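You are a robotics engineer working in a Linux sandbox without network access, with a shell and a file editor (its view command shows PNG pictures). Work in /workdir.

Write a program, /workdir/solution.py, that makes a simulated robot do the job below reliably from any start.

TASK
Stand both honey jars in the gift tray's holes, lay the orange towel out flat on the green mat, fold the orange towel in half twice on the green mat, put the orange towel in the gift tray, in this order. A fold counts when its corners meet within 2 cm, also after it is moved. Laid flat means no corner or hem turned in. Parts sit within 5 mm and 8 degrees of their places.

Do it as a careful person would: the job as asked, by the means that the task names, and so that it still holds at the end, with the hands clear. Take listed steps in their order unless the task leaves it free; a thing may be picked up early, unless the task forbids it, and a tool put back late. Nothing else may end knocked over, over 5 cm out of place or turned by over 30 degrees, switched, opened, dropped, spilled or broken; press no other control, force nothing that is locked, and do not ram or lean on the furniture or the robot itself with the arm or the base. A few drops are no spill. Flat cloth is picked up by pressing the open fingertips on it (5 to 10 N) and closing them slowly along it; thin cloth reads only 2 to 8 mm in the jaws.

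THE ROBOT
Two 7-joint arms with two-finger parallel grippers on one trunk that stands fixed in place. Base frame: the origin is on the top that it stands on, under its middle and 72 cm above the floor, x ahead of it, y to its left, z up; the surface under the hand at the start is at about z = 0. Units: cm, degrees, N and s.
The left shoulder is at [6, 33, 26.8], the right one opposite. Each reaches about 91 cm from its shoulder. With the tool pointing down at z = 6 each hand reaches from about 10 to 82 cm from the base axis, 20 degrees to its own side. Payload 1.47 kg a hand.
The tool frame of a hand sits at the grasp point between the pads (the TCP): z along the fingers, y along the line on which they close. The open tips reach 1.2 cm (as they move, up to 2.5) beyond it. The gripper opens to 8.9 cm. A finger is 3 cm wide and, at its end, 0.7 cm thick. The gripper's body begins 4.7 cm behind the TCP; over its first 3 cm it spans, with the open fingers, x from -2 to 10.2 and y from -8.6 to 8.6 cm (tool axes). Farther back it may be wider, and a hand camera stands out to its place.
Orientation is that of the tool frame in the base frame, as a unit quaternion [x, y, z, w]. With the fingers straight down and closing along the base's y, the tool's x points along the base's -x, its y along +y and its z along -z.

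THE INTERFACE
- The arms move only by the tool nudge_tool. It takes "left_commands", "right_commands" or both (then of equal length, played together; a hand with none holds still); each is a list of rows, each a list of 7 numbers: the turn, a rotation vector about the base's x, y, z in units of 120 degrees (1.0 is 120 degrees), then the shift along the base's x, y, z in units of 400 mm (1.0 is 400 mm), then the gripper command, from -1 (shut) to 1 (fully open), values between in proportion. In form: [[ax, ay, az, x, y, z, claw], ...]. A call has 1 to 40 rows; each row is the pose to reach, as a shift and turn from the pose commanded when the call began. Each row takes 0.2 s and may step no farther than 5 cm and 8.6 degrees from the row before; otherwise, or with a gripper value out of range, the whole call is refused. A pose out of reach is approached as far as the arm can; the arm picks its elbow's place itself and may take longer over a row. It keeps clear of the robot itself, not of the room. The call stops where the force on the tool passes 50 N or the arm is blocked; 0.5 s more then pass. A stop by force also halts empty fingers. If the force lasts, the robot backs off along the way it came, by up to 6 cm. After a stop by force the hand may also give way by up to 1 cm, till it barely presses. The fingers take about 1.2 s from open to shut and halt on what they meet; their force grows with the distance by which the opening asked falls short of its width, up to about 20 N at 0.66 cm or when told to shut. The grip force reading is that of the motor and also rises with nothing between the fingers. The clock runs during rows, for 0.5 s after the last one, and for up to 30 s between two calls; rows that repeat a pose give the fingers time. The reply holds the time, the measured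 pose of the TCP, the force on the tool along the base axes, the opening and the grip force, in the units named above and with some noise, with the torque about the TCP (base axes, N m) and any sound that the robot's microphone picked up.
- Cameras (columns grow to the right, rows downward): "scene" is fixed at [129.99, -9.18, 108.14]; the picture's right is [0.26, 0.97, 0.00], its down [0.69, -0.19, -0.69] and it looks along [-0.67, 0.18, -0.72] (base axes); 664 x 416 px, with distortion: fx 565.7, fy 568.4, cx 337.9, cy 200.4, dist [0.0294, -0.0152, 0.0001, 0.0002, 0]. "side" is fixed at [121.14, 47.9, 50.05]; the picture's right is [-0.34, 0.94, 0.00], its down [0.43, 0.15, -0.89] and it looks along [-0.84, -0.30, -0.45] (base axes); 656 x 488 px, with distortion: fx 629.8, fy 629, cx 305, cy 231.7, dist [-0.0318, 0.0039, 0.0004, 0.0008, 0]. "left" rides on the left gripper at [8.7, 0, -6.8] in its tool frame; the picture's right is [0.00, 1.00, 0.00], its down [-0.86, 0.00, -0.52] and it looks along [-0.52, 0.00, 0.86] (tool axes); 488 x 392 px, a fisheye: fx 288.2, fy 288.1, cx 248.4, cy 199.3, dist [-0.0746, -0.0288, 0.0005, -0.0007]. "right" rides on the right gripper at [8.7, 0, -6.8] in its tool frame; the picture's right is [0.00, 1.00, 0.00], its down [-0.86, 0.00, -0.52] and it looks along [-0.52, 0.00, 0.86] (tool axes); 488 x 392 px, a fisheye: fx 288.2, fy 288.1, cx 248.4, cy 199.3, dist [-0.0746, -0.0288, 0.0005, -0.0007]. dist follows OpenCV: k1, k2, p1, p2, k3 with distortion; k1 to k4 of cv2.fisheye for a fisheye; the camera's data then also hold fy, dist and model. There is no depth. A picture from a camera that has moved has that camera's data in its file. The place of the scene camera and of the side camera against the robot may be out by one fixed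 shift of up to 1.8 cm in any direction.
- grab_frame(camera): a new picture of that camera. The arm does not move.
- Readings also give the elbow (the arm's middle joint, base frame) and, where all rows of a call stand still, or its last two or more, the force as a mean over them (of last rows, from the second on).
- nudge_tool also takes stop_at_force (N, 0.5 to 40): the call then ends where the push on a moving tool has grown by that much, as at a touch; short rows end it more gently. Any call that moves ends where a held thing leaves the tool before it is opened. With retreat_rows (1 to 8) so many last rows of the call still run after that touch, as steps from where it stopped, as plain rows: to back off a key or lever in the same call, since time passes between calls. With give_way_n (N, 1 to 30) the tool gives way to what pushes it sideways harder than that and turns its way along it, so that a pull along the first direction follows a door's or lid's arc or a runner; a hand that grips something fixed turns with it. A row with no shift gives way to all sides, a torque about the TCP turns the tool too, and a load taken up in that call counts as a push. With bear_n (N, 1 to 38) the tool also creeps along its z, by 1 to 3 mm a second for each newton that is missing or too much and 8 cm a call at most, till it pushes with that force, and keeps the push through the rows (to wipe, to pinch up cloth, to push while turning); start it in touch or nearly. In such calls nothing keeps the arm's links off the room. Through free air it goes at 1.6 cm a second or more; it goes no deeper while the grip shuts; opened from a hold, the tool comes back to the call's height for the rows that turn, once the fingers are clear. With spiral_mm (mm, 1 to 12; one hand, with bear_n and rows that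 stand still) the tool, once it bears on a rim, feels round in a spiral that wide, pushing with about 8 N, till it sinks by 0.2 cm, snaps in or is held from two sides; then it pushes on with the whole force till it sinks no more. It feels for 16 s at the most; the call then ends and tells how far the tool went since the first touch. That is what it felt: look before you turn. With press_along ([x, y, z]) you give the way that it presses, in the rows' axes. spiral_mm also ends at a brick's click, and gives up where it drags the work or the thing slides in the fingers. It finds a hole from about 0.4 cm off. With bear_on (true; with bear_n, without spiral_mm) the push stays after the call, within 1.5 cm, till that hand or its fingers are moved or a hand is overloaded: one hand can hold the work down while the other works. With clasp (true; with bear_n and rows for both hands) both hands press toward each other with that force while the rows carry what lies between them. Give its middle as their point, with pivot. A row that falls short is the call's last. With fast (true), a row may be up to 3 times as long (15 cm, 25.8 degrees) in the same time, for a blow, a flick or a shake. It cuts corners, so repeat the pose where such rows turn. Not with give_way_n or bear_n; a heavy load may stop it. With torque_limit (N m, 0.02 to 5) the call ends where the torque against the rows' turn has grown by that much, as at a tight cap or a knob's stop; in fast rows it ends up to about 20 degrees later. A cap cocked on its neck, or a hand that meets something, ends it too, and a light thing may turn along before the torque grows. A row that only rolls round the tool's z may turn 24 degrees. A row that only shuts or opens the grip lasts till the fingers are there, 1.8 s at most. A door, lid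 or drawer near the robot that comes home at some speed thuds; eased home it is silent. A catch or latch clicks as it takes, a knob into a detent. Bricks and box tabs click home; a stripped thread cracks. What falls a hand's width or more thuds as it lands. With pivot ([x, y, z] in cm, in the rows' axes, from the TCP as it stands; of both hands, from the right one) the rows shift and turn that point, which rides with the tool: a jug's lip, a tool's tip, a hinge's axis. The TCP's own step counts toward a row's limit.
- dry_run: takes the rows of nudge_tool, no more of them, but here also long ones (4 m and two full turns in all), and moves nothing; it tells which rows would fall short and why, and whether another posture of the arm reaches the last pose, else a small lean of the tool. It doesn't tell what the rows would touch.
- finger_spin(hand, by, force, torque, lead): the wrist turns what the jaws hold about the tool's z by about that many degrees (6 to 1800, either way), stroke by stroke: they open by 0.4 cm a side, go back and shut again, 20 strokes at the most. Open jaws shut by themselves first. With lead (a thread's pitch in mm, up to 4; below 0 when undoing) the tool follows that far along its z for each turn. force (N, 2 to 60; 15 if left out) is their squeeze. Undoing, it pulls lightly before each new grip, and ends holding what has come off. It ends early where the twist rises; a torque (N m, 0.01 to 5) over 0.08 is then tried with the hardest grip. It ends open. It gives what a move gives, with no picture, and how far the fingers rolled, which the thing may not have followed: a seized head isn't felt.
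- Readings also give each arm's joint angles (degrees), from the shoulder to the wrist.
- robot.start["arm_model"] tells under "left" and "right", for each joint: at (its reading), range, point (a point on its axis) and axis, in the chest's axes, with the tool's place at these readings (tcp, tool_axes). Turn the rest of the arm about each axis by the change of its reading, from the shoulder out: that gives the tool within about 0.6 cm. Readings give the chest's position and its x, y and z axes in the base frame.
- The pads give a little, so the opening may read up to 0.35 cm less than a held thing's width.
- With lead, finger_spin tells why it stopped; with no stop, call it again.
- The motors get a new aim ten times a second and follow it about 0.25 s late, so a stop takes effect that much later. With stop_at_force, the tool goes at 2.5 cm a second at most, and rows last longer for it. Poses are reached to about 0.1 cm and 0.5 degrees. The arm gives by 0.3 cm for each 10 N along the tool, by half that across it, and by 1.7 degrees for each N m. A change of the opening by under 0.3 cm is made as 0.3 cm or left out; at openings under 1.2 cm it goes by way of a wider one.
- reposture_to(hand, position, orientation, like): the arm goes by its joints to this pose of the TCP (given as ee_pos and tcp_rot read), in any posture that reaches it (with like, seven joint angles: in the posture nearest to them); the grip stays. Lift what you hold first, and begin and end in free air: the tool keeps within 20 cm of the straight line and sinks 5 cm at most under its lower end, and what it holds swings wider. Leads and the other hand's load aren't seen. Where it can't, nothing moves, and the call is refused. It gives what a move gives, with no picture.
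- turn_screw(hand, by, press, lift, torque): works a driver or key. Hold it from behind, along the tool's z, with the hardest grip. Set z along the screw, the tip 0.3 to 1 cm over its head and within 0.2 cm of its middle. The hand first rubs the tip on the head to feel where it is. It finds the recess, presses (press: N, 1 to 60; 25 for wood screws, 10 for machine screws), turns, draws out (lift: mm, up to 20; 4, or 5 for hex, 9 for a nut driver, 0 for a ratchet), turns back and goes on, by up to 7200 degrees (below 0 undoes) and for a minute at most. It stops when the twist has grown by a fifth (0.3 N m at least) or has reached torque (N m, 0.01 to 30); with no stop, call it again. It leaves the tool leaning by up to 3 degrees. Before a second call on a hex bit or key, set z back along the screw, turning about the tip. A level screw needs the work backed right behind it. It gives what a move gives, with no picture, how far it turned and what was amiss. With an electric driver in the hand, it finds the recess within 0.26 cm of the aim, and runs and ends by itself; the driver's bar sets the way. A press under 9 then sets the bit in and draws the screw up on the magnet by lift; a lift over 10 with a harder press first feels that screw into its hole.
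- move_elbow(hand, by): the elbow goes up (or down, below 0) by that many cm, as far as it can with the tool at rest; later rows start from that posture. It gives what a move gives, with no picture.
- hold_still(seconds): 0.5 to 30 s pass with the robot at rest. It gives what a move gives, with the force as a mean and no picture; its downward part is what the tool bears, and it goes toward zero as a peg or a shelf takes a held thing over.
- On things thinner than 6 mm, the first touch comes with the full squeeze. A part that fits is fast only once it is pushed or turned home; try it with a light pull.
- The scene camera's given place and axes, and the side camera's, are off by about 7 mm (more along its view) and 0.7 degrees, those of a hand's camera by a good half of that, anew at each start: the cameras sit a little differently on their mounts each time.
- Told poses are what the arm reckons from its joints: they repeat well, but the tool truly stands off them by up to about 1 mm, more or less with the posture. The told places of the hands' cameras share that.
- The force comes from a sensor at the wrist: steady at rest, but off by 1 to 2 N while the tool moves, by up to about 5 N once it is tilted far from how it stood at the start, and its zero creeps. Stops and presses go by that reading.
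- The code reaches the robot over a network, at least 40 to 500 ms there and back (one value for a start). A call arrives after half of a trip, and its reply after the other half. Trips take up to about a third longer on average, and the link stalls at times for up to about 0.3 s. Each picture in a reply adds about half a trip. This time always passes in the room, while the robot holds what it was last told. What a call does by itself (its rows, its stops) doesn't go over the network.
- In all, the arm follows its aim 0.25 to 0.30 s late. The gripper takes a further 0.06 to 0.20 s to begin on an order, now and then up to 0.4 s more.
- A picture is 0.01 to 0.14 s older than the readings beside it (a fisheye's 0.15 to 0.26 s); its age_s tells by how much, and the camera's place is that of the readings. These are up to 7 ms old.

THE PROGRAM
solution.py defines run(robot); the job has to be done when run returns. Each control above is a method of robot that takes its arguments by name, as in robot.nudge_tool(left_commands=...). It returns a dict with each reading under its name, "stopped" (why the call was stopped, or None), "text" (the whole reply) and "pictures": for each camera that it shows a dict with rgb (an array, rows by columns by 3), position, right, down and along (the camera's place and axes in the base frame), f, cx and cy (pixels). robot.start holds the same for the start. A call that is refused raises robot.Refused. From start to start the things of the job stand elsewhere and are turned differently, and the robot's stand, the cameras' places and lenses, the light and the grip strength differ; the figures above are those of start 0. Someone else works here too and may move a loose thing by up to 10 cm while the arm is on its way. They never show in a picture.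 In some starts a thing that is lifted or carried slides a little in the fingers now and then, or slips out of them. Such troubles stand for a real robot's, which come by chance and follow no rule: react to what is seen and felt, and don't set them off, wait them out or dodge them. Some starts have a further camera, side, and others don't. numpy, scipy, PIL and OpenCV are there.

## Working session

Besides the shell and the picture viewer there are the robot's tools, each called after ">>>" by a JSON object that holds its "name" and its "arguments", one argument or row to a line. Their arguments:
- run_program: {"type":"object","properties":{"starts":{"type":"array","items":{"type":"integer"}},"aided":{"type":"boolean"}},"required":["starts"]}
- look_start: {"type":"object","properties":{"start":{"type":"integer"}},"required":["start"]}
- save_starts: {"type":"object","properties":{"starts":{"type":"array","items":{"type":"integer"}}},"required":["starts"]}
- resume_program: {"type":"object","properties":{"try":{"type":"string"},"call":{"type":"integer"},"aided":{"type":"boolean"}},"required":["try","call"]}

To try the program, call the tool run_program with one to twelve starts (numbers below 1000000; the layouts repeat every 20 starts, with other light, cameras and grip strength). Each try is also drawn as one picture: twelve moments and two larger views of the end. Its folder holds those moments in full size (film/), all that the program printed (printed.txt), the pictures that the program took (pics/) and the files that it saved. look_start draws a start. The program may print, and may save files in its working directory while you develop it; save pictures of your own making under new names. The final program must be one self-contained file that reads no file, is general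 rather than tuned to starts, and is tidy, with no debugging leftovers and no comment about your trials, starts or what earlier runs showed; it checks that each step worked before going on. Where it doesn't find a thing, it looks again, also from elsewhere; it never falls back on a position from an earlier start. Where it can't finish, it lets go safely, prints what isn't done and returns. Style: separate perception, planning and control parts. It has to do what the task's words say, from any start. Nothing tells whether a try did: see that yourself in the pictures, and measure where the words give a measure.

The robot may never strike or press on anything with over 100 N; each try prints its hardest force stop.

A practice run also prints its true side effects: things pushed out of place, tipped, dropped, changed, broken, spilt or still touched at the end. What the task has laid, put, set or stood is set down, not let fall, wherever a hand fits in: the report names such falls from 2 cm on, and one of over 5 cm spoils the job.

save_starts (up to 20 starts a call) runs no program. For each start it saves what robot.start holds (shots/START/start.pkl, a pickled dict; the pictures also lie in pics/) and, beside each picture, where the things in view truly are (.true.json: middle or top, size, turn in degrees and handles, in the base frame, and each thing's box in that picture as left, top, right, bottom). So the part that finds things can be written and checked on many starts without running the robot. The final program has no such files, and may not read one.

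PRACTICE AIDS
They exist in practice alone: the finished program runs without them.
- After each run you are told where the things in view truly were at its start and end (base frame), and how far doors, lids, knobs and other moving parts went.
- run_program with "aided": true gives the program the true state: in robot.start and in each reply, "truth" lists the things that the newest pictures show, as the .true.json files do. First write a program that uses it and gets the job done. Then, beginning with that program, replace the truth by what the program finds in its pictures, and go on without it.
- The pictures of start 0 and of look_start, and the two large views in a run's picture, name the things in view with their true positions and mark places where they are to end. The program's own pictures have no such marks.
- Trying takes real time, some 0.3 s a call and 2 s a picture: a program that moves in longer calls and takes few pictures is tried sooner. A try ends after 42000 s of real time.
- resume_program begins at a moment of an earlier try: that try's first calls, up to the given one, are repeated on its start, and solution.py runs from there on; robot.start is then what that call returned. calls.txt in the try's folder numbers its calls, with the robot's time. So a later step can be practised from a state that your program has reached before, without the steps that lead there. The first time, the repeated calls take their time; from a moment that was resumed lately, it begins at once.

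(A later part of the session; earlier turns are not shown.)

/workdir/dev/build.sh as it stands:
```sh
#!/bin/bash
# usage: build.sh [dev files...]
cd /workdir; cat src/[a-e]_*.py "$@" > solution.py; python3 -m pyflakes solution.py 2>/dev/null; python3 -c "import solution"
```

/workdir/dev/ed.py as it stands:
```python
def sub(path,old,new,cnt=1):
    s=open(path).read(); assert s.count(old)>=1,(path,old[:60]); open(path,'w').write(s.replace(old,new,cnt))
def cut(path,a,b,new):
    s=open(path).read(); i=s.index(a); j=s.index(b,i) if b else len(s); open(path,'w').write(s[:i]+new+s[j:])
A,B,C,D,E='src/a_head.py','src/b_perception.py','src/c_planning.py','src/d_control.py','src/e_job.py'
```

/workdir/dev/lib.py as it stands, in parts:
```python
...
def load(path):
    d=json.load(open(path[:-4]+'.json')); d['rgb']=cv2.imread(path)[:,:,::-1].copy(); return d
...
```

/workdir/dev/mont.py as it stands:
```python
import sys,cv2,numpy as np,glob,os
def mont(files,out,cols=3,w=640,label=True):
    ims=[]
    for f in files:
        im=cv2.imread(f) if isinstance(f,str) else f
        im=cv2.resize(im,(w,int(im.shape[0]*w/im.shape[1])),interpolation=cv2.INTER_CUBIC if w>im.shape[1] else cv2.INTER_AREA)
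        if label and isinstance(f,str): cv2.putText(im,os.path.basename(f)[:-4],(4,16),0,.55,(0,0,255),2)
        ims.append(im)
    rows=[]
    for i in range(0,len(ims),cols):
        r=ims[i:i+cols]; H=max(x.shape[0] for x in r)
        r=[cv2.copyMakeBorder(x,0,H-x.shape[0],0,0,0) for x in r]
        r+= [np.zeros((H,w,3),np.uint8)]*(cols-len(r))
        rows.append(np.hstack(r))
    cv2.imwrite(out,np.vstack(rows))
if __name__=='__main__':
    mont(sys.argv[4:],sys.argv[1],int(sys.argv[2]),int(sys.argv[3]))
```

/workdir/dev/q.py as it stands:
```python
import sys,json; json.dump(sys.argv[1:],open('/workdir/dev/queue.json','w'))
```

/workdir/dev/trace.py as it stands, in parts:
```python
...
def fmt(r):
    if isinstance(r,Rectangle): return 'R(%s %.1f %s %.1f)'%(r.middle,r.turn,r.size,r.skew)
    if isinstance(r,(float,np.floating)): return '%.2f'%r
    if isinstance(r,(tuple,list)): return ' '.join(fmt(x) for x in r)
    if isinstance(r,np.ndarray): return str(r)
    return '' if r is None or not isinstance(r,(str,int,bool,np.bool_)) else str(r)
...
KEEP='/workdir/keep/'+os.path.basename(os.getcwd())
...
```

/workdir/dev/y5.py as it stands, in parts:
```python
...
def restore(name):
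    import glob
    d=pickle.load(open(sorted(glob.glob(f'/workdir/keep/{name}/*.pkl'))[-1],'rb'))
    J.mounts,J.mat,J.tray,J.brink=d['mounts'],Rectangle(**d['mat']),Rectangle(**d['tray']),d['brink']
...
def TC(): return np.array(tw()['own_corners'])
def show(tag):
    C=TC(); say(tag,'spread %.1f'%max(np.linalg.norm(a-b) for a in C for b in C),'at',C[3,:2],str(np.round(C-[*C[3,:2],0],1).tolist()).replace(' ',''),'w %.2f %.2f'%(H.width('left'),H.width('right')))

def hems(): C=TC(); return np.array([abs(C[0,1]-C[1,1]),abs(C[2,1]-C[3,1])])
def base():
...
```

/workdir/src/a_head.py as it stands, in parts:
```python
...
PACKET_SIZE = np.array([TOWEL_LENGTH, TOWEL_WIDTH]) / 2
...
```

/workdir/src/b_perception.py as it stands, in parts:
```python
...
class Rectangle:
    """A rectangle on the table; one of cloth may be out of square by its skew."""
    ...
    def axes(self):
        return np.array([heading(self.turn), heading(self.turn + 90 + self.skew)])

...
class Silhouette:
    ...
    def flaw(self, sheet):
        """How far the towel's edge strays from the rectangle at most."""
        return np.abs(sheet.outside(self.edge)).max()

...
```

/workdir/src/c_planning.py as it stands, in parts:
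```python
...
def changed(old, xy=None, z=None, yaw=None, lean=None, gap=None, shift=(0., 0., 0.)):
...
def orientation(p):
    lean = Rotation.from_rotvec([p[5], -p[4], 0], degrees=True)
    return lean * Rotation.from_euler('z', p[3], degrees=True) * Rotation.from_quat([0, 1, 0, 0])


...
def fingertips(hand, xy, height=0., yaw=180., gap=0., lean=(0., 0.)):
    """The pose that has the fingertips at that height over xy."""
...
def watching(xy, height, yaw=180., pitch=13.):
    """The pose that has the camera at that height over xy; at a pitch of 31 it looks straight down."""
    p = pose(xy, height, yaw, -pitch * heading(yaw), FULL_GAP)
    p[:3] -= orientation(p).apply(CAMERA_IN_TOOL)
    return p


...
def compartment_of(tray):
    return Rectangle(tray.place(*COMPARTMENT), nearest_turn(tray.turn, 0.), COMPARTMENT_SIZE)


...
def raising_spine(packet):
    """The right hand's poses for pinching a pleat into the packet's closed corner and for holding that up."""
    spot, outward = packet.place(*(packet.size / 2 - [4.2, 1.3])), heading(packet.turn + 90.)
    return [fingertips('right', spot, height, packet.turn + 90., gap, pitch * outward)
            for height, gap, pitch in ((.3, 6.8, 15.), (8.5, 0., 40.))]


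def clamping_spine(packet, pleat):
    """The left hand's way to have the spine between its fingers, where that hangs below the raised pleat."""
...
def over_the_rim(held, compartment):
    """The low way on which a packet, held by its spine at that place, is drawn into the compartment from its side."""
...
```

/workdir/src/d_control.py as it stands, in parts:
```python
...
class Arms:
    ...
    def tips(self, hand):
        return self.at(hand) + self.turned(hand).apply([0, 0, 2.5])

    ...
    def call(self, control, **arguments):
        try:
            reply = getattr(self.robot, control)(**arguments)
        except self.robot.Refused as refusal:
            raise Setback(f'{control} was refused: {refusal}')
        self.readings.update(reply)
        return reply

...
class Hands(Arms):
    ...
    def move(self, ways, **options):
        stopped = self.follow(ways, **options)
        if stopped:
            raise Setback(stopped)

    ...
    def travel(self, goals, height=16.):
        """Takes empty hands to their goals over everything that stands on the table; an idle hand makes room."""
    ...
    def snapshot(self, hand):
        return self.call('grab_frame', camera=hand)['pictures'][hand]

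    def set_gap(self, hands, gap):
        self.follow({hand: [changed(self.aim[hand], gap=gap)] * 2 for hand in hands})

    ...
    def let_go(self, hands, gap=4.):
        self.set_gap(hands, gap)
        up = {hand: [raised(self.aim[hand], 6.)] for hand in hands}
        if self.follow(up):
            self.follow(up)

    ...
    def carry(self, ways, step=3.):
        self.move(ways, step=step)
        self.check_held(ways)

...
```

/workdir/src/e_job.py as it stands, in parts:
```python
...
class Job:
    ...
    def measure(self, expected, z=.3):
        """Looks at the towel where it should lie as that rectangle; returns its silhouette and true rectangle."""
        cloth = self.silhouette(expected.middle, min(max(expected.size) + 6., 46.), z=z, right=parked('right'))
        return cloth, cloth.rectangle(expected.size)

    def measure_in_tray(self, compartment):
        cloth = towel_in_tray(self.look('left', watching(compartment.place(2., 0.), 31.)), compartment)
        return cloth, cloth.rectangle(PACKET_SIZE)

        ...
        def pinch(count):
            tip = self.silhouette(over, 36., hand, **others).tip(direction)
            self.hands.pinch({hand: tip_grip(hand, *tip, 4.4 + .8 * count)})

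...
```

```bash
cd /workdir && cat dev/pv.py dev/lib.py && python3 dev/pv.py 102 4 400 17 120:567 120:1086 121:500 123:665 129:1035 131:567 131:1059 134:529
```

```text
"""pv.py RUN cols w reach start:time[:x:y | :corner] ... : plan views (x right, y down) of the picture taken last before that time; reach 0 = raw"""
exec(open('/workdir/dev/lib.py').read())
ims=[]; reach=float(sys.argv[4])
for a in sys.argv[5:]:
    s,t,*xy=a.split(':'); run=sys.argv[1]
    if '_' in s: run,s=s.split('_')
    d=kept_at(run,s,float(t)); v=d['view']; C=d['C']
    if reach:
        c=np.array(xy,float) if len(xy)==2 else C[int(xy[0]),:2] if xy else v.origin[:2]
        p=Plan(v,c,reach,.3,reach/200); im=show(p)
        for i,q in enumerate([] if C is None else C): cv2.circle(im,px(p,q[:2]),3,(255,0,0),-1)
    else: im=v.picture['rgb'][:,:,::-1].copy()
    cv2.putText(im,f'{s}:{t}',(4,20),0,.7,(0,0,255),2); ims.append(im)
mont(ims,'/workdir/dev/m.png',int(sys.argv[2]),int(sys.argv[3]))
import glob,json,sys,os,time
for f in ('a_head','b_perception','c_planning','d_control'):
    if os.path.exists(f'/workdir/src/{f}.py'): exec(open(f'/workdir/src/{f}.py').read())
sys.path.insert(0,'/workdir/dev')
from mont import mont
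def load(path):
    d=json.load(open(path[:-4]+'.json')); d['rgb']=cv2.imread(path)[:,:,::-1].copy(); return d
def truth(s):
    T=[]
    for f in glob.glob(f'/workdir/shots/{s%20}/pics/*.true.json'): T+=json.load(open(f))['things']
    g=lambda n,k:[np.array(x) for x in {tuple(t[k][:2]) for t in T if n in t['name'] and k in t}]
    return dict(mat=g('mat','top')[0],jars=g('jar','centre'),tray=g('tray','centre')[0],heap=g('towel','centre')[0])
def show(plan): 
    im=np.uint8(np.clip(plan.rgb,0,255))[:,:,::-1].copy(); im[~plan.seen]//=3; return im
def px(plan,xy): return tuple(np.round((np.array(xy)-plan.first)/plan.cell).astype(int).tolist())
np.set_printoptions(precision=2,suppress=True,linewidth=200)

import pickle
def kept(n):
    n=n[:-4] if n[-4:] in('.jpg','.pkl') else n
    d=pickle.load(open(n+'.pkl','rb')); d['cam']['rgb']=cv2.imread(n+'.jpg')[:,:,::-1].copy()
    d['view']=View(d['cam'],d['mounts'][d['hand']]); d['mat']=Rectangle(**d['mat']); d['tray']=d['tray'] and Rectangle(**d['tray'])
    d['C']=next((np.array(t['own_corners']) for t in d['truth'] if 'towel' in t['name']),None); return d
def kept_at(run,s,t): return kept(max(f for f in glob.glob(f'/workdir/keep/{run}_start{s}/*.jpg') if float(os.path.basename(f)[:-4])<=t+.6))
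```

View /workdir/dev/m.png

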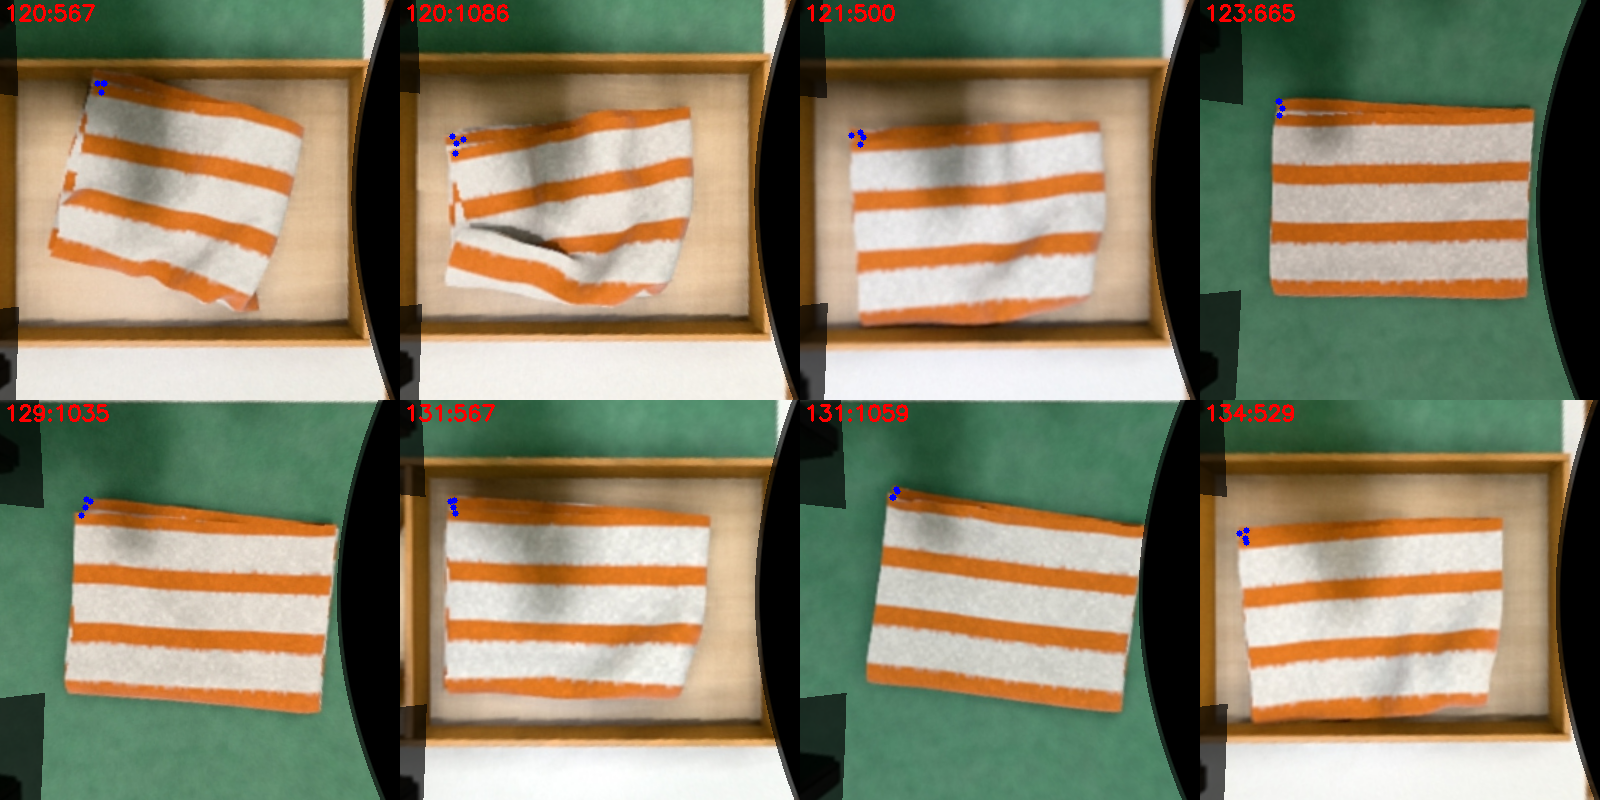

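```bash
cd /workdir && sed -i 's/<=t+.6/<=t+1./' dev/lib.py && python3 dev/pv.py 102 3 500 0 123:665 129:1035 131:1059 120:567 120:1146 131:567
```

```text
(no output)
```

View /workdir/dev/m.png

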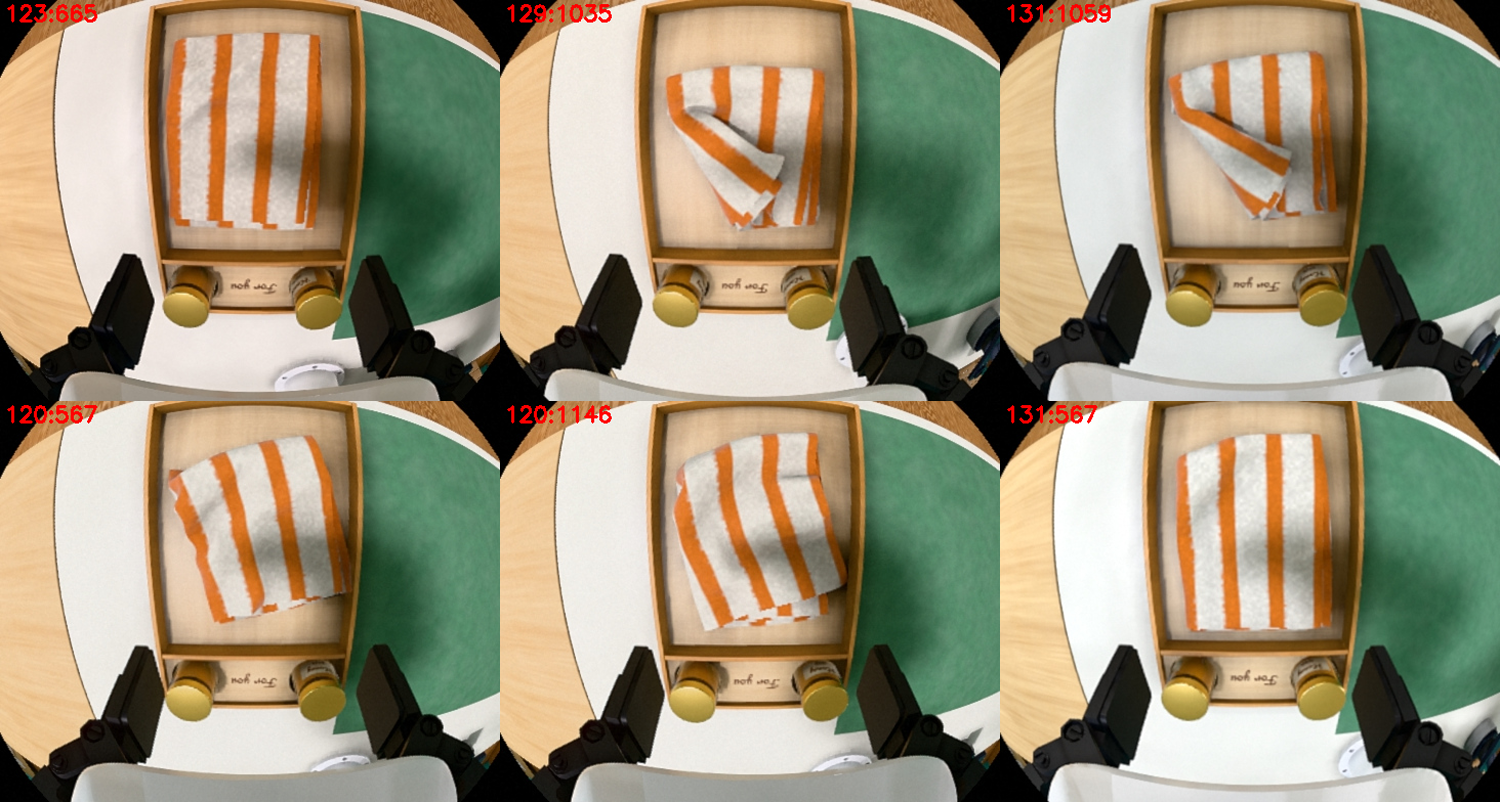

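```bash
cd /workdir && python3 - <<'EOF'
import pickle,glob,os
for s,t in ((120,515),(121,449),(123,618),(129,978),(131,508),(131,1005),(134,471)):
    f=max(f for f in glob.glob(f'keep/102_start{s}/*.pkl') if float(os.path.basename(f)[:-4])<=t+1)
    d=pickle.load(open(f,'rb')); print(s,t,d['call'],[os.path.basename(x) for x in glob.glob(f'runs/102_start{s}/pics/000*png')])
EOF
sed -n 80,200p dev/y4.py; cat dev/l.sh dev/lp.py; ls runs/102_start131/film | head -30
```

```text
120 515 214 ['000_scene.png', '000_left.png', '000_right.png', '000_side.png']
121 449 176 ['000_scene.png', '000_left.png', '000_right.png', '000_side.png']
123 618 259 ['000_scene.png', '000_left.png', '000_right.png', '000_side.png']
129 978 358 ['000_scene.png', '000_left.png', '000_right.png', '000_side.png']
131 508 199 ['000_scene.png', '000_left.png', '000_right.png', '000_side.png']
131 1005 383 ['000_scene.png', '000_left.png', '000_right.png', '000_side.png']
134 471 192 ['000_scene.png', '000_left.png', '000_right.png', '000_side.png']
    h='left'; P=[under(S-d*o,o,r,gap,z) for d,z,r in way]; H.reach_down({h:P[0]}); H.move({h:[P[0]]})
    for p in P[1:]: H.move({h:[p]},step=.8,turn=4.); H.snapshot(h); say(H.readings['left_wrist_force'])
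    d,z,r=way[-1]
    H.move({h:[under(S-d*o,o,r,g,z) for g in np.linspace(gap,0.,8)]}); show('shut'); H.snapshot(h)
def ridgepack(end=-1,inset=5.,side=1.2,g0=7.8,g1=2.5,force=5.,rise=.4,way=((18,17,20),(18,9,35),(6,8,35),(-1,2,15),(-2,.8,0)),pics=1):
    global CP
    h='left'; CP=compartment_of(J.tray); P=J.measure(Rectangle(CP.place(0.,-33.),CP.turn,PACKET_SIZE),.6)[1]
    H.reach_down({h:fingertips(h,P.place(end*(P.size[0]/2-inset),side),.5,P.turn+270.,g0)})
    H.follow({h:[changed(H.aim[h],gap=g) for g in np.linspace(g0,g1,9)]},bear_n=force); show('arched')
    H.follow({h:[changed(raised(H.aim[h],rise),gap=0.)]*2}); show('shut')
    H.move({h:[changed(H.aim[h],shift=(-end*7.,0,16.))]*3},step=2.5); show('hang')
    if pics: H.snapshot(h)
    H.move({h:[fingertips(h,CP.place(-end*x,side),z+.5,CP.turn+270.,0.,lean=(-end*r,0.)) for x,z,r in way]},step=2.5); show('laid')
    if pics: H.snapshot(h)
    p=H.aim[h]; H.follow({h:[p]*3+[changed(p,gap=g,shift=(end*g/2,0,0)) for g in np.linspace(1.,g0+.3,10)]},bear_n=force,press_along=[0,0,-1]); show('parted')
    H.rise([h]); show('free top %.1f'%tw()['top_z']); J.look('left',watching(CP.middle,29.))
def rp(inset=6.,side=1.,g0=7.8,g1=2.2,force=5.,rise=.1,way=((11.5,19,20),(11.5,12,30),(5,7,25),(-2.5,4,0),(-3,2.8,-15),(-.5,.8,0)),pics=1,P=None):
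    global CP
    h='left'; CP=compartment_of(J.tray); P=P or J.measure(P2(),.6)[1]
    H.reach_down({h:fingertips(h,P.place(-side,P.size[1]/2-inset),.5,P.turn+180.,g0)})
    H.follow({h:[changed(H.aim[h],gap=g) for g in np.linspace(g0,g1,9)]},bear_n=force)
    H.follow({h:[changed(raised(H.aim[h],rise),gap=0.)]*2}); show('shut')
    W=[fingertips(h,CP.place(-x,side),z+.5,CP.turn+90.,0.,lean=(-r,0.)) for x,z,r in way]
    H.move({h:[changed(H.aim[h],shift=(0,-7.,16.))]+[W[0]]*3},step=2.5); show('hang')
    H.move({h:W[1:-1]},step=2.)
    if pics: H.snapshot(h)
    H.move({h:W[-1:]},step=1.); show('laid')
    if pics: H.snapshot(h)
    p=H.aim[h]; H.follow({h:[p]*3+[changed(p,gap=g,shift=(g/2,0,0)) for g in np.linspace(1.,g0+.3,10)]},bear_n=force+2,press_along=[0,0,-1])
    H.rise([h]); show('free top %.1f'%tw()['top_z']); J.look('left',watching(CP.middle,29.))
def pleat(g0=5.5,g1=1.8,force=8.,inset=1.3,along=0.,rise=.1,way=((-21,5,25),(-14,9.5,50),(-7.6,10,55),(-1,9,50),(5,6,35),(7.8,3,15),(7.8,.7,0)),pics=1):
    h='left'; S,o=spine()
    H.reach_down({h:fingertips(h,S-inset*o-along*normal(o),.5,bearing(o)+180.,g0)})
    H.follow({h:[changed(H.aim[h],gap=g) for g in np.linspace(g0,g1,9)]},bear_n=force)
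    H.follow({h:[changed(raised(H.aim[h],rise),gap=0.)]*2}); show('shut')
    W=[fingertips(h,CP.place(along,y),z+.5,CP.turn+270.,0.,lean=r*CP.axes()[1]) for y,z,r in way]
    H.move({h:W[:2]},step=2.); show('lifted')
    if pics: side()
    H.move({h:W[2:]},step=2.); show('laid')
    p=H.aim[h]; H.follow({h:[p]*3+[changed(p,gap=g) for g in np.linspace(1.,g0+.5,10)]},bear_n=6.,press_along=[0,0,-1])
    H.rise([h]); show('free top %.1f'%tw()['top_z']); J.look('left',watching(CP.middle,29.))
def side(cam='scene'):
    r=H.call('grab_frame',camera=cam)['pictures'][cam]; P=H.tips('left')-r['position']; u=int(r['cx']+r['f']*(P@r['right'])/(P@r['along'])); v=int(r['cy']+r['f']*(P@r['down'])/(P@r['along']))
    cv2.imwrite('%s/%06.1f.jpg'%(KEEP,H.readings['time']),cv2.resize(cv2.getRectSubPix(r['rgb'][:,:,::-1].copy(),(200,160),(u-20,v+30)),(488,392),interpolation=cv2.INTER_CUBIC))
def rolltest():
    h='left'; o=heading(90.); xy=np.array([42.,0.])
    for gap,roll in ((3,55),(3,65),(3,75),(6,75),(6,65),(6,55)):
        H.travel({h:under(xy,o,roll,gap,7.)},8.); H.move({h:[under(xy,o,roll,gap,(roll-48)*.22)]})
        r=H.follow({h:[under(xy,o,roll,gap,-1.)]},step=.4,stop_at_force=3.)
        say(gap,roll,'tip z %.2f'%(H.at(h)[2]-under(xy,o,roll,gap,0.)[2]),str(r)[:30],np.round(H.readings['left_joint angles']))
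        if roll==65: side('side')
def tunnel(S,o):
    H.picture('left',watching(S+15.*o,9.,bearing(o)+180.,-24.))
def tent(S,o,g0=6.5,lift=3.5,force=6.):
    h='left'; H.reach_down({h:fingertips(h,S-1.3*o,.5,bearing(o)+180.,g0)})
    H.follow({h:[changed(H.aim[h],gap=g) for g in np.linspace(g0,1.8,9)]},bear_n=force)
    H.follow({h:[changed(raised(H.aim[h],.1),gap=0.)]*2}); H.rise([h],lift); H.let_go([h],5.); show('tent top %.1f'%tw()['top_z'])
def beam(g0=6.8,g1=1.8,force=6.,foot=1.5,along=-1.5,rise=.1,way=((-24,5,0),(-18,9,0),(-12,7.5,0),(-6,7,0),(0,4,0),(2.5,1.5,0),(2.5,.3,0)),pics=1):
    h='left'; S,o=spine()
    H.reach_down({h:fingertips(h,S-(foot+g0/2)*o-along*normal(o),.5,bearing(o)+90.,g0)}); p=H.aim[h]
    H.follow({h:[changed(p,gap=g,shift=(*(-o*(g0-g)/2),0)) for g in np.linspace(g0,g1,9)]},bear_n=force,press_along=[0,0,-1])
    H.follow({h:[changed(raised(H.aim[h],rise),gap=0.)]*2}); show('shut')
    W=[fingertips(h,CP.place(along,y),z+.5,CP.turn+180.,0.,lean=r*CP.axes()[1]) for y,z,r in way]
    H.move({h:W[:2]},step=2.); show('lifted')
    if pics: side()
    H.move({h:W[2:]},step=2.); show('laid')
    if pics: H.snapshot(h)
    p=H.aim[h]; H.follow({h:[p]*3+[changed(p,gap=g,shift=(0,(g-.8)/2,0)) for g in np.linspace(1.,g0,10)]},bear_n=6.,press_along=[0,0,-1])
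    H.rise([h]); show('free top %.1f'%tw()['top_z']); J.look('left',watching(CP.middle,29.))
def posed(tips,R,yaw,gap):
    f=R.apply([0,0,1]); lean=unit(f[:2])*np.degrees(np.arccos(np.clip(-f[2],-1,1)))
    up=Rotation.from_rotvec([-lean[1],lean[0],0],degrees=True)*R; c=tips-2.5*f
    return pose(c,c[2],nearest_turn(bearing(up.apply([-1,0,0])),yaw,360.),lean,gap)
def hand_over(g0=6.8,end=1.,lift=8.5,pitch=25.,depth=3.2,below=4.2,force=6.,slope=15.,stop=0):
    S,o=spine(); e=-normal(o); r,l='right','left'
    H.travel({l:pose(S+14*o,20.,bearing(o),-30*o,6.)})
    H.reach_down({r:fingertips(r,S-1.3*o+(10.75-end-g0/2)*e,.3,bearing(o),g0,lean=15.*o)})
    H.follow({r:[changed(H.aim[r],gap=g) for g in np.linspace(g0,1.8,9)]},bear_n=force,press_along=[0,0,-1])
    H.follow({r:[changed(raised(H.aim[r],.1),gap=0.)]*2}); show('shut')
    top=fingertips(r,H.tips(r)[:2],lift,bearing(o),0.,lean=(15.+pitch)*o); H.move({r:[top]},step=2.); show('lifted')
    R=orientation(changed(top,lean=pitch*o)); R=Rotation.from_rotvec(R.apply([1,0,0])*-slope,degrees=True)*R
    down,inward=R.apply([0,0,1]),R.apply([1,0,0]); say(down,inward)
    Q=H.tips(r)+below*down+(depth-1.3)*inward; RL=R*Rotation.from_euler('y',90,degrees=True)
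    P=lambda d,g: posed(Q-d*inward,RL,bearing(o),g)
    H.move({l:[raised(P(8,6.),3.),P(6,6.)]}); H.snapshot(l)
    H.move({l:[P(0,6.)]},step=1.5); side('side')
    H.move({l:[P(0,3.),P(0,1.5),P(0,0.),P(0,0.)]}); show('clamped'); H.snapshot(l)
    if stop: return
    H.move({r:[changed(top,shift=(*(2.*e),-1.))]}); H.set_gap([r],4.)
    H.move({r:[changed(H.aim[r],shift=(*(2.*e-4.*o),5.)),changed(H.aim[r],shift=(*(4.*e-20.*o),12.))]}); show('released'); side('side')
    flat=fingertips(l,Q[:2]+2.*e+3.*o,5.,bearing(o)+90.,0.,lean=-40.*o); H.move({l:[flat]},step=2.); show('flat'); side('side')
def po(hand,S,o,x0,g0,g1,force,yaw,z=.5):
    H.reach_down({hand:fingertips(hand,S-(x0+g0/2)*o,z,yaw,g0)}); p=H.aim[hand]
    H.follow({hand:[p]*3+[changed(p,gap=g,shift=(*(-o*(g-g0)/2),0)) for g in np.linspace(g0,g1,int((g1-g0)*2)+1)]},bear_n=force,press_along=[0,0,-1])
    H.rise([hand],4.); show('po top %.1f'%tw()['top_z'])
#!/bin/bash
# l.sh N [pattern]: experiment lines of the last N tries
cd /workdir; for d in $(ls -dtr runs/* | tail -n $1); do grep -E "^ *[0-9.]+ +(>|stop:)|Error" $d/log.txt | grep -E "${2:-.}" | sed -E 's/^ *[0-9.]+ +>? ?//' | cut -c1-220; done
"""lp.py N cols w : the last picture of each of the last N tries"""
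exec(open('/workdir/dev/lib.py').read())
ims=[]
for d in sorted(glob.glob('/workdir/runs/*'))[-int(sys.argv[1]):]:
    im=cv2.imread(sorted(glob.glob(d+'/pics/*.png'))[-1])[:270,70:430].copy(); cv2.putText(im,d.split('/')[-1],(4,16),0,.5,(0,0,255),1); ims.append(im)
mont(ims,'/workdir/dev/m.png',int(sys.argv[2]),int(sys.argv[3]))
00_0s.png
01_42s.png
02_85s.png
03_112s.png
04_171s.png
05_238s.png
06_336s.png
07_483s.png
08_679s.png
09_796s.png
10_932s.png
11_1068s.png
```

```bash
cd /workdir && python3 - <<'EOF'
s=open('dev/y5.py').read()
s=s[:s.index("def hems()")]
s+='''
def crop(cam,at,half):
    r=H.call('grab_frame',camera=cam)['pictures'][cam]; P=np.array(at,float)-r['position']; d=P@r['along']
    u=int(r['cx']+r['f']*(P@r['right'])/d); v=int(r['cy']+r['f']*(P@r['down'])/d); w=int(2*half*r['f']/d)
    return cv2.resize(cv2.getRectSubPix(r['rgb'][:,:,::-1].copy(),(w,w*3//4),(u,v)),(400,300),interpolation=cv2.INTER_CUBIC)
def see(tag,at=None,half=17.,cams=('scene','side')):
    at=[*(H.tips('left')[:2]-[0,5]),3.] if at is None else at; show(tag)
    im=np.vstack([crop(c,at,half) for c in cams]); cv2.putText(im,tag,(4,18),0,.6,(0,0,255),2); cv2.imwrite('%s/see_%06.1f.png'%(KEEP,H.readings['time']),im)
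def begin():
    global P,CP
    restore('102_start%d'%S); CP=compartment_of(J.tray); C=TC()[:,:2].mean(0)
    P=J.measure(Rectangle(C+PACKET_SIZE/2,0.,PACKET_SIZE),.6)[1]; show('begin')
def result(): c,R=J.measure_in_tray(CP); show('result %s flaw %.1f'%(fmt(R),c.flaw(R))); return R
def watch_pack():
    pleat,held_up=raising_spine(P); at=[*P.middle,3.]
    H.pinch({'right':pleat},6.,1.8); H.carry({'right':[held_up]},step=2.); see('up',at)
    way=clamping_spine(P,H.tips('right'))
    H.travel({'left':changed(way[0],shift=(0.,9.,8.))}); H.move({'left':way},step=2.5)
    H.carry({'left':[changed(way[-1],gap=gap) for gap in (3.,1.5,0.,0.)]}); see('clamp',at)
    along,outward=P.axes()
    H.move({'right':[changed(held_up,shift=(*2.*along,-1.))]}); H.set_gap(['right'],4.)
    H.move({'right':[changed(H.aim['right'],shift=(*(x*along+y*outward),z)) for x,y,z in ((2.,-4.,5.),(2.,-20.,12.))]}); see('released',at)
    for k,p in enumerate(over_the_rim(H.tips('left')[:2],CP)):
        H.move({'left':[p]},step=2.); see('way%d'%k)
    H.let_go(['left'],3.); result()
'''
open('dev/y6.py','w').write(s)
open('dev/sv.py','w').write('''"""sv.py N cols w : 'see' pictures and the last snapshot of the last N tries"""
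exec(open('/workdir/dev/lib.py').read())
ims=[]
for d in sorted(glob.glob('/workdir/runs/*'),key=os.path.getmtime)[-int(sys.argv[1]):]:
    K='/workdir/keep/'+os.path.basename(d); new=[cv2.imread(f) for f in sorted(glob.glob(K+'/see_*.png'))]
    for f in sorted(glob.glob(K+'/*.jpg'))[-int((sys.argv+['1'])[4]):]:
        im=cv2.imread(f)[:300,44:444].copy(); cv2.putText(im,os.path.basename(d),(4,16),0,.5,(0,0,255),1)
        new.append(np.vstack([im,0*im]) if new and new[0].shape[0]>300 else im)
    ims+=new
mont(ims,'/workdir/dev/m.png',int(sys.argv[2]),int(sys.argv[3]))
''')
EOF
dev/build.sh dev/trace.py dev/y6.py; python3 dev/q.py "begin();watch_pack()" "begin();watch_pack()"
```

```text
(no output)
```

>>> {"name": "resume_program", "arguments": {
  "try": "102_start120",
  "call": 214,
  "aided": true
}}

```text
start 120: the program ran to its end; ended at 570 s after 47 calls; force stops 0; side effects: none; picture: runs/103_start120/film.png
truly, at the start (base frame, cm): little honey jar middle [42.1, 20.3, 3.8], turned 66.0 degrees; little honey jar middle [42.7, 30.6, 3.8], turned 115.0 degrees; orange towel middle [49.5, -22.0, 2.1], its own corners [[38.7, -31.2, 0.6], [40.2, -22.8, 0.1], [61.4, -16.7, 0.7], [45.2, -26.2, 5.6]], 20% lying open; green mat top [40.0, 10.5, 0.0], turned 90.0 degrees; gift tray top [47.5, 48.0, 0.5], turned 90.0 degrees; gift tray middle [44.0, 48.0, 1.8], turned 90.0 degrees
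truly, at the end (base frame, cm): little honey jar middle [29.9, 40.8, 4.3], turned 90.0 degrees; little honey jar middle [30.0, 54.8, 4.3], turned -153.0 degrees; orange towel middle [46.1, 48.9, 1.0], its own corners [[35.9, 41.2, 0.8], [35.8, 42.6, 1.3], [36.1, 40.9, 2.0], [36.1, 41.2, 1.0]], 26% lying open; green mat top [40.0, 10.5, 0.0], turned 90.0 degrees; gift tray top [47.5, 48.0, 0.5], turned 90.0 degrees; gift tray middle [44.0, 48.0, 1.8], turned 90.0 degrees
```

```bash
cd /workdir; dev/l.sh 1; python3 dev/sv.py 1 6 330
```

```text
begin spread 1.6 at [29.5 -5.8] [[-0.3,0.3,0.2],[-0.8,1.2,0.7],[-0.1,-0.1,1.3],[0.0,0.0,0.5]] w 8.88 8.88
up spread 1.7 at [32.9 -1.2] [[-0.2,0.3,0.2],[-0.3,1.4,0.8],[0.0,-0.1,1.5],[0.0,0.0,0.6]] w 8.88 0.44
clamp spread 1.6 at [33.6  0.6] [[-0.1,0.3,0.2],[-0.1,1.4,0.8],[0.0,-0.1,1.4],[0.0,0.0,0.5]] w 0.40 0.44
released spread 1.5 at [33.9  0.7] [[-0.2,0.4,0.2],[-0.3,1.4,0.7],[-0.1,0.0,1.3],[0.0,0.0,0.4]] w 0.40 3.96
way0 spread 1.9 at [34.6  3.2] [[-0.2,0.3,0.2],[-0.3,1.7,0.8],[-0.1,0.0,1.6],[0.0,0.0,0.6]] w 0.36 3.96
way1 spread 1.8 at [35.6 18.6] [[-0.2,0.3,0.2],[-0.4,1.6,0.8],[-0.1,0.0,1.6],[0.0,0.0,0.6]] w 0.36 3.96
way2 spread 2.0 at [35.8 28.6] [[-0.2,0.4,0.2],[-0.3,1.8,0.6],[-0.2,-0.1,1.2],[0.0,0.0,0.3]] w 0.36 3.96
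way3 spread 1.9 at [36.7 32.6] [[-0.3,0.3,0.1],[-0.5,1.4,0.9],[-0.2,-0.4,0.3],[0.0,0.0,0.1]] w 0.36 3.96
way4 spread 2.7 at [36.4 34.4] [[-0.5,1.2,0.9],[-0.7,1.3,3.6],[-0.4,-0.6,2.6],[0.0,0.0,1.9]] w 0.36 3.96
way5 spread 1.9 at [35.9 39.8] [[-0.2,0.0,0.8],[-0.2,1.5,1.4],[0.0,-0.3,2.1],[0.0,0.0,1.1]] w 0.36 3.96
way6 spread 2.0 at [36.2 41.2] [[-0.3,-0.1,0.8],[-0.3,1.5,1.4],[0.0,-0.3,2.1],[0.0,0.0,1.1]] w 0.36 3.96
result R([46.3 48.9] 3.1 [21.4 16. ] 1.2) flaw 1.3 spread 1.9 at [36.1 41.2] [[-0.2,0.0,0.8],[-0.3,1.4,1.3],[0.0,-0.3,2.0],[0.0,0.0,1.0]] w 8.88 3.96
```

View /workdir/dev/m.png

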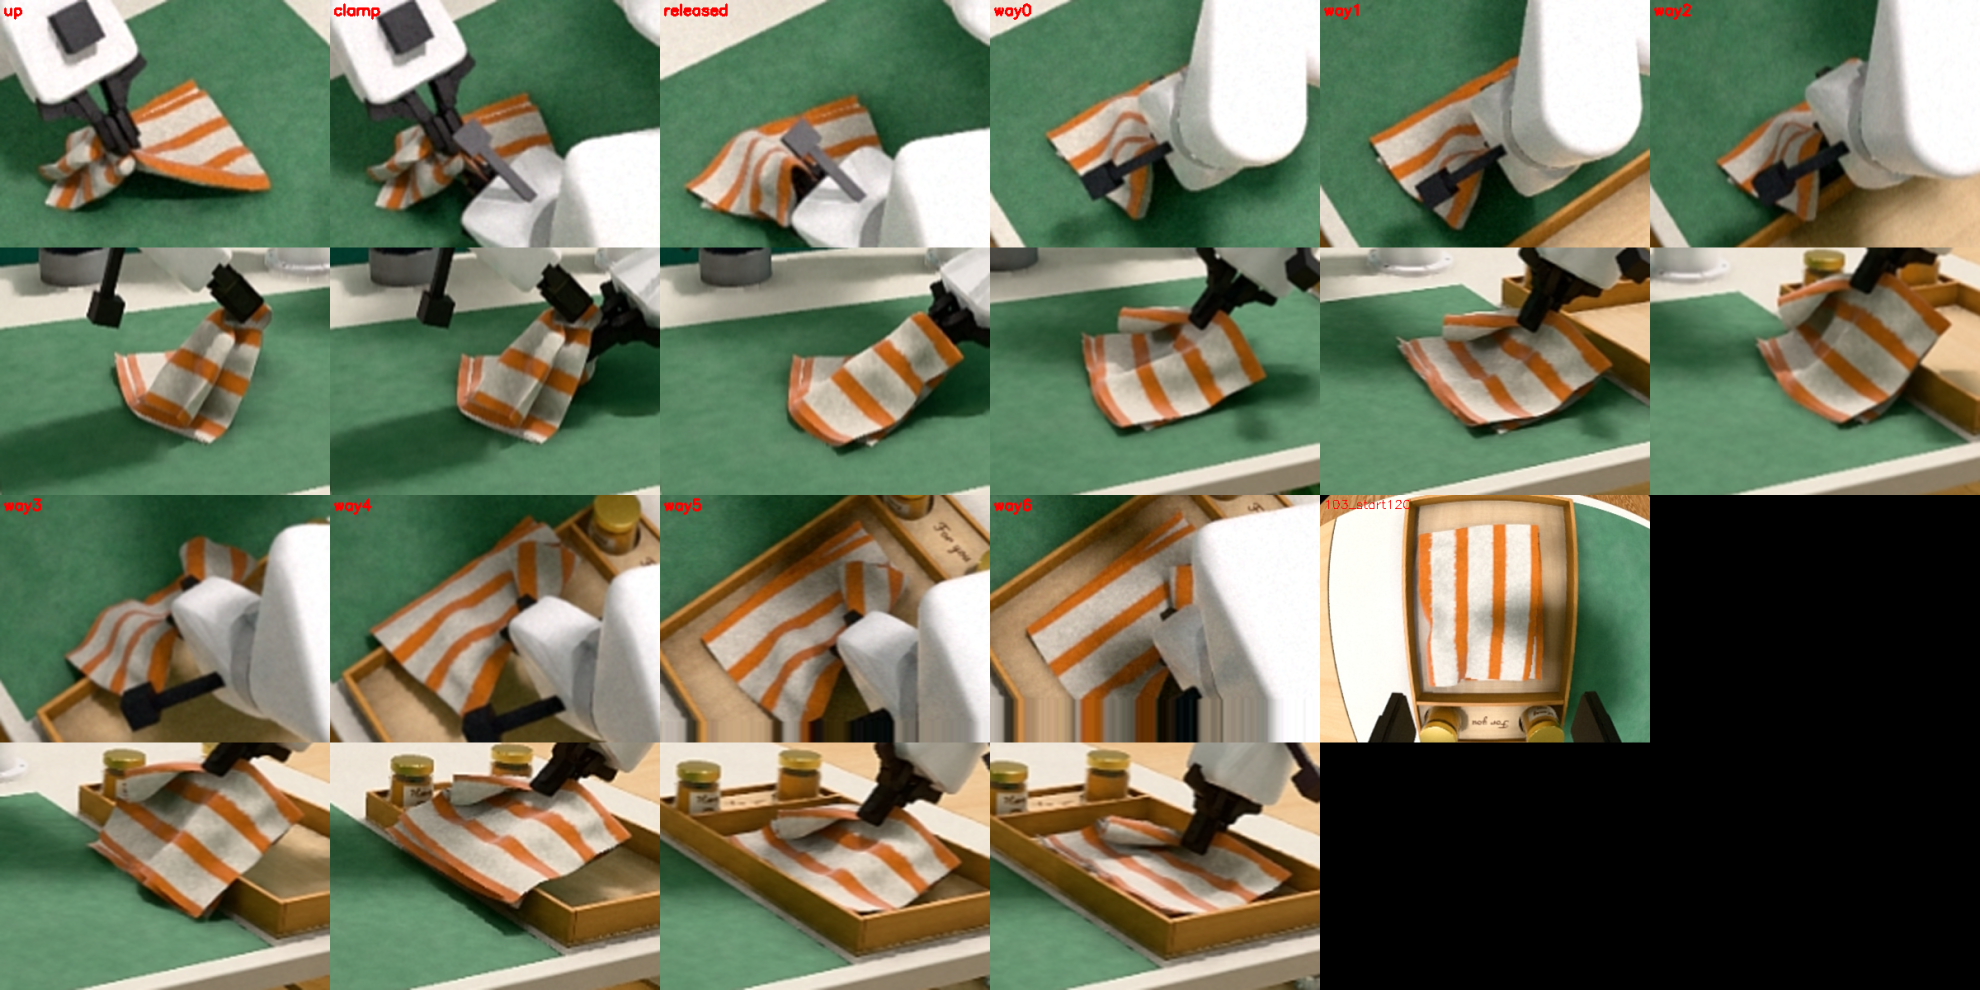

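```bash
cd /workdir
cat >> dev/y6.py <<'EOF'
def shape(lifts=((8.5,40.),)):
    pleat,held_up=raising_spine(P); H.pinch({'right':pleat},6.,1.8); T=H.tips('right'); o=P.axes()[1]
    for z,pitch in lifts:
        H.carry({'right':[fingertips('right',T[:2],z,P.turn+90.,0.,pitch*o)]},step=2.); show('up'); say('tips',H.tips('right'))
        for w in (watching(T[:2]+[-7,8],30.,270.,31.),watching(T[:2]+[-5,20],11.,270.,-24.)):
            H.move({'left':[w]}); H.snapshot('left')
EOF
python3 - <<'EOF'
exec(open('/workdir/dev/lib.py').read())
for w in (watching((0,8),30.,270.,31.),watching((0,20),11.,270.,-24.),watching((0,20),11.,90.,-24.),watching((0,20),14.,90.,85.),watching((0,6),30.,90.,31.)):
    R=orientation(w); print(w,'fingers',R.apply([0,0,1]),'look',R.apply([-.52,0,.86]))
EOF
```

```text
[ -0.     4.04  19.69 270.     0.    31.     8.9 ] fingers [ 0.    0.52 -0.86] look [ 0. -0. -1.]
[ -0.     9.29   8.33 270.    -0.   -24.     8.9 ] fingers [-0.   -0.41 -0.91] look [-0.   -0.82 -0.57]
[ 0.   30.71  8.33 90.    0.   24.    8.9 ] fingers [ 0.    0.41 -0.91] look [ 0.    0.82 -0.57]
[  0.    13.98   4.74  90.    -0.   -85.     8.9 ] fingers [-0.   -1.   -0.09] look [-0.   -0.81 -0.59]
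[  0.     9.96  19.69  90.    -0.   -31.     8.9 ] fingers [ 0.   -0.52 -0.86] look [ 0.  0. -1.]
```

```bash
cd /workdir && python3 - <<'EOF'
exec(open('dev/ed.py').read())
sub('dev/y6.py',"watching(T[:2]+[-7,8],30.,270.,31.)","watching(T[:2]+[-8,8],30.,180.,31.)")
sub('dev/y6.py',"H.move({'left':[w]}); H.snapshot('left')","H.move({'left':[watching(T[:2]+[-5,24],28.,225.,0.),w]}); H.snapshot('left')")
EOF
dev/build.sh dev/trace.py dev/y6.py; python3 dev/q.py "begin();shape(((6.,35.),(8.5,40.),(11.,45.)))"
```

```text
(no output)
```

>>> {"name": "resume_program", "arguments": {
  "try": "102_start120",
  "call": 214,
  "aided": true
}}

```text
start 120: the program ran to its end; ended at 566 s after 24 calls; force stops 0; side effects: gift towel is still touched; picture: runs/104_start120/film.png
truly, at the start (base frame, cm): little honey jar middle [42.1, 20.3, 3.8], turned 66.0 degrees; little honey jar middle [42.7, 30.6, 3.8], turned 115.0 degrees; orange towel middle [49.5, -22.0, 2.1], its own corners [[38.7, -31.2, 0.6], [40.2, -22.8, 0.1], [61.4, -16.7, 0.7], [45.2, -26.2, 5.6]], 20% lying open; green mat top [40.0, 10.5, 0.0], turned 90.0 degrees; gift tray top [47.5, 48.0, 0.5], turned 90.0 degrees; gift tray middle [44.0, 48.0, 1.8], turned 90.0 degrees
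truly, at the end (base frame, cm): little honey jar middle [29.9, 40.8, 4.3], turned 90.0 degrees; little honey jar middle [30.0, 54.8, 4.3], turned -153.0 degrees; orange towel middle [42.9, 6.9, 4.2], its own corners [[33.8, 1.6, 0.2], [33.8, 2.7, 0.8], [34.0, 1.2, 1.5], [34.0, 1.3, 0.5]], 17% lying open; green mat top [40.0, 10.5, 0.0], turned 90.0 degrees; gift tray top [47.5, 48.0, 0.5], turned 90.0 degrees; gift tray middle [44.0, 48.0, 1.8], turned 90.0 degrees; hive feeder middle [37.0, 23.2, -26.3], turned 90.0 degrees; entrance slide middle [42.2, 34.5, -29.1], turned 90.0 degrees; vent slide middle [34.2, 34.5, -28.6], turned 90.0 degrees; mating hive middle [20.8, 2.0, -24.8], turned 90.0 degrees; hive board middle [28.5, 2.0, -30.9], turned 90.0 degrees
```

```bash
cd /workdir; dev/l.sh 1; python3 - <<'EOF'
exec(open('/workdir/dev/lib.py').read())
K=sorted(glob.glob('/workdir/keep/*'),key=os.path.getmtime)[-1]; fs=sorted(glob.glob(K+'/*.jpg'))[-6:]; print(fs)
ims=[cv2.imread(f) for f in fs[0::2]+fs[1::2]]
cv2.imwrite('/workdir/dev/m.png',np.vstack([np.hstack(ims[:3]),np.hstack(ims[3:])]))
EOF
```

```text
begin spread 1.6 at [29.5 -5.8] [[-0.3,0.3,0.2],[-0.8,1.2,0.7],[-0.1,-0.1,1.3],[0.0,0.0,0.5]] w 8.88 8.88
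up spread 1.7 at [31.7 -3.1] [[-0.3,0.3,0.3],[-0.5,1.5,0.8],[-0.1,0.0,1.5],[0.0,0.0,0.6]] w 8.88 0.44
tips [45.6  9.6  6.8]
up spread 1.6 at [32.8 -1.2] [[-0.3,0.3,0.3],[-0.4,1.4,0.8],[-0.1,0.0,1.5],[0.0,0.0,0.6]] w 8.88 0.44
tips [45.6  9.5  9.3]
up spread 1.7 at [34.   1.3] [[-0.2,0.3,0.2],[-0.2,1.4,0.8],[0.0,-0.1,1.5],[0.0,0.0,0.5]] w 8.88 0.44
tips [45.6  9.6 11.9]
['/workdir/keep/104_start120/0538.9.jpg', '/workdir/keep/104_start120/0543.9.jpg', '/workdir/keep/104_start120/0549.8.jpg', '/workdir/keep/104_start120/0554.8.jpg', '/workdir/keep/104_start120/0560.7.jpg', '/workdir/keep/104_start120/0565.7.jpg']
```

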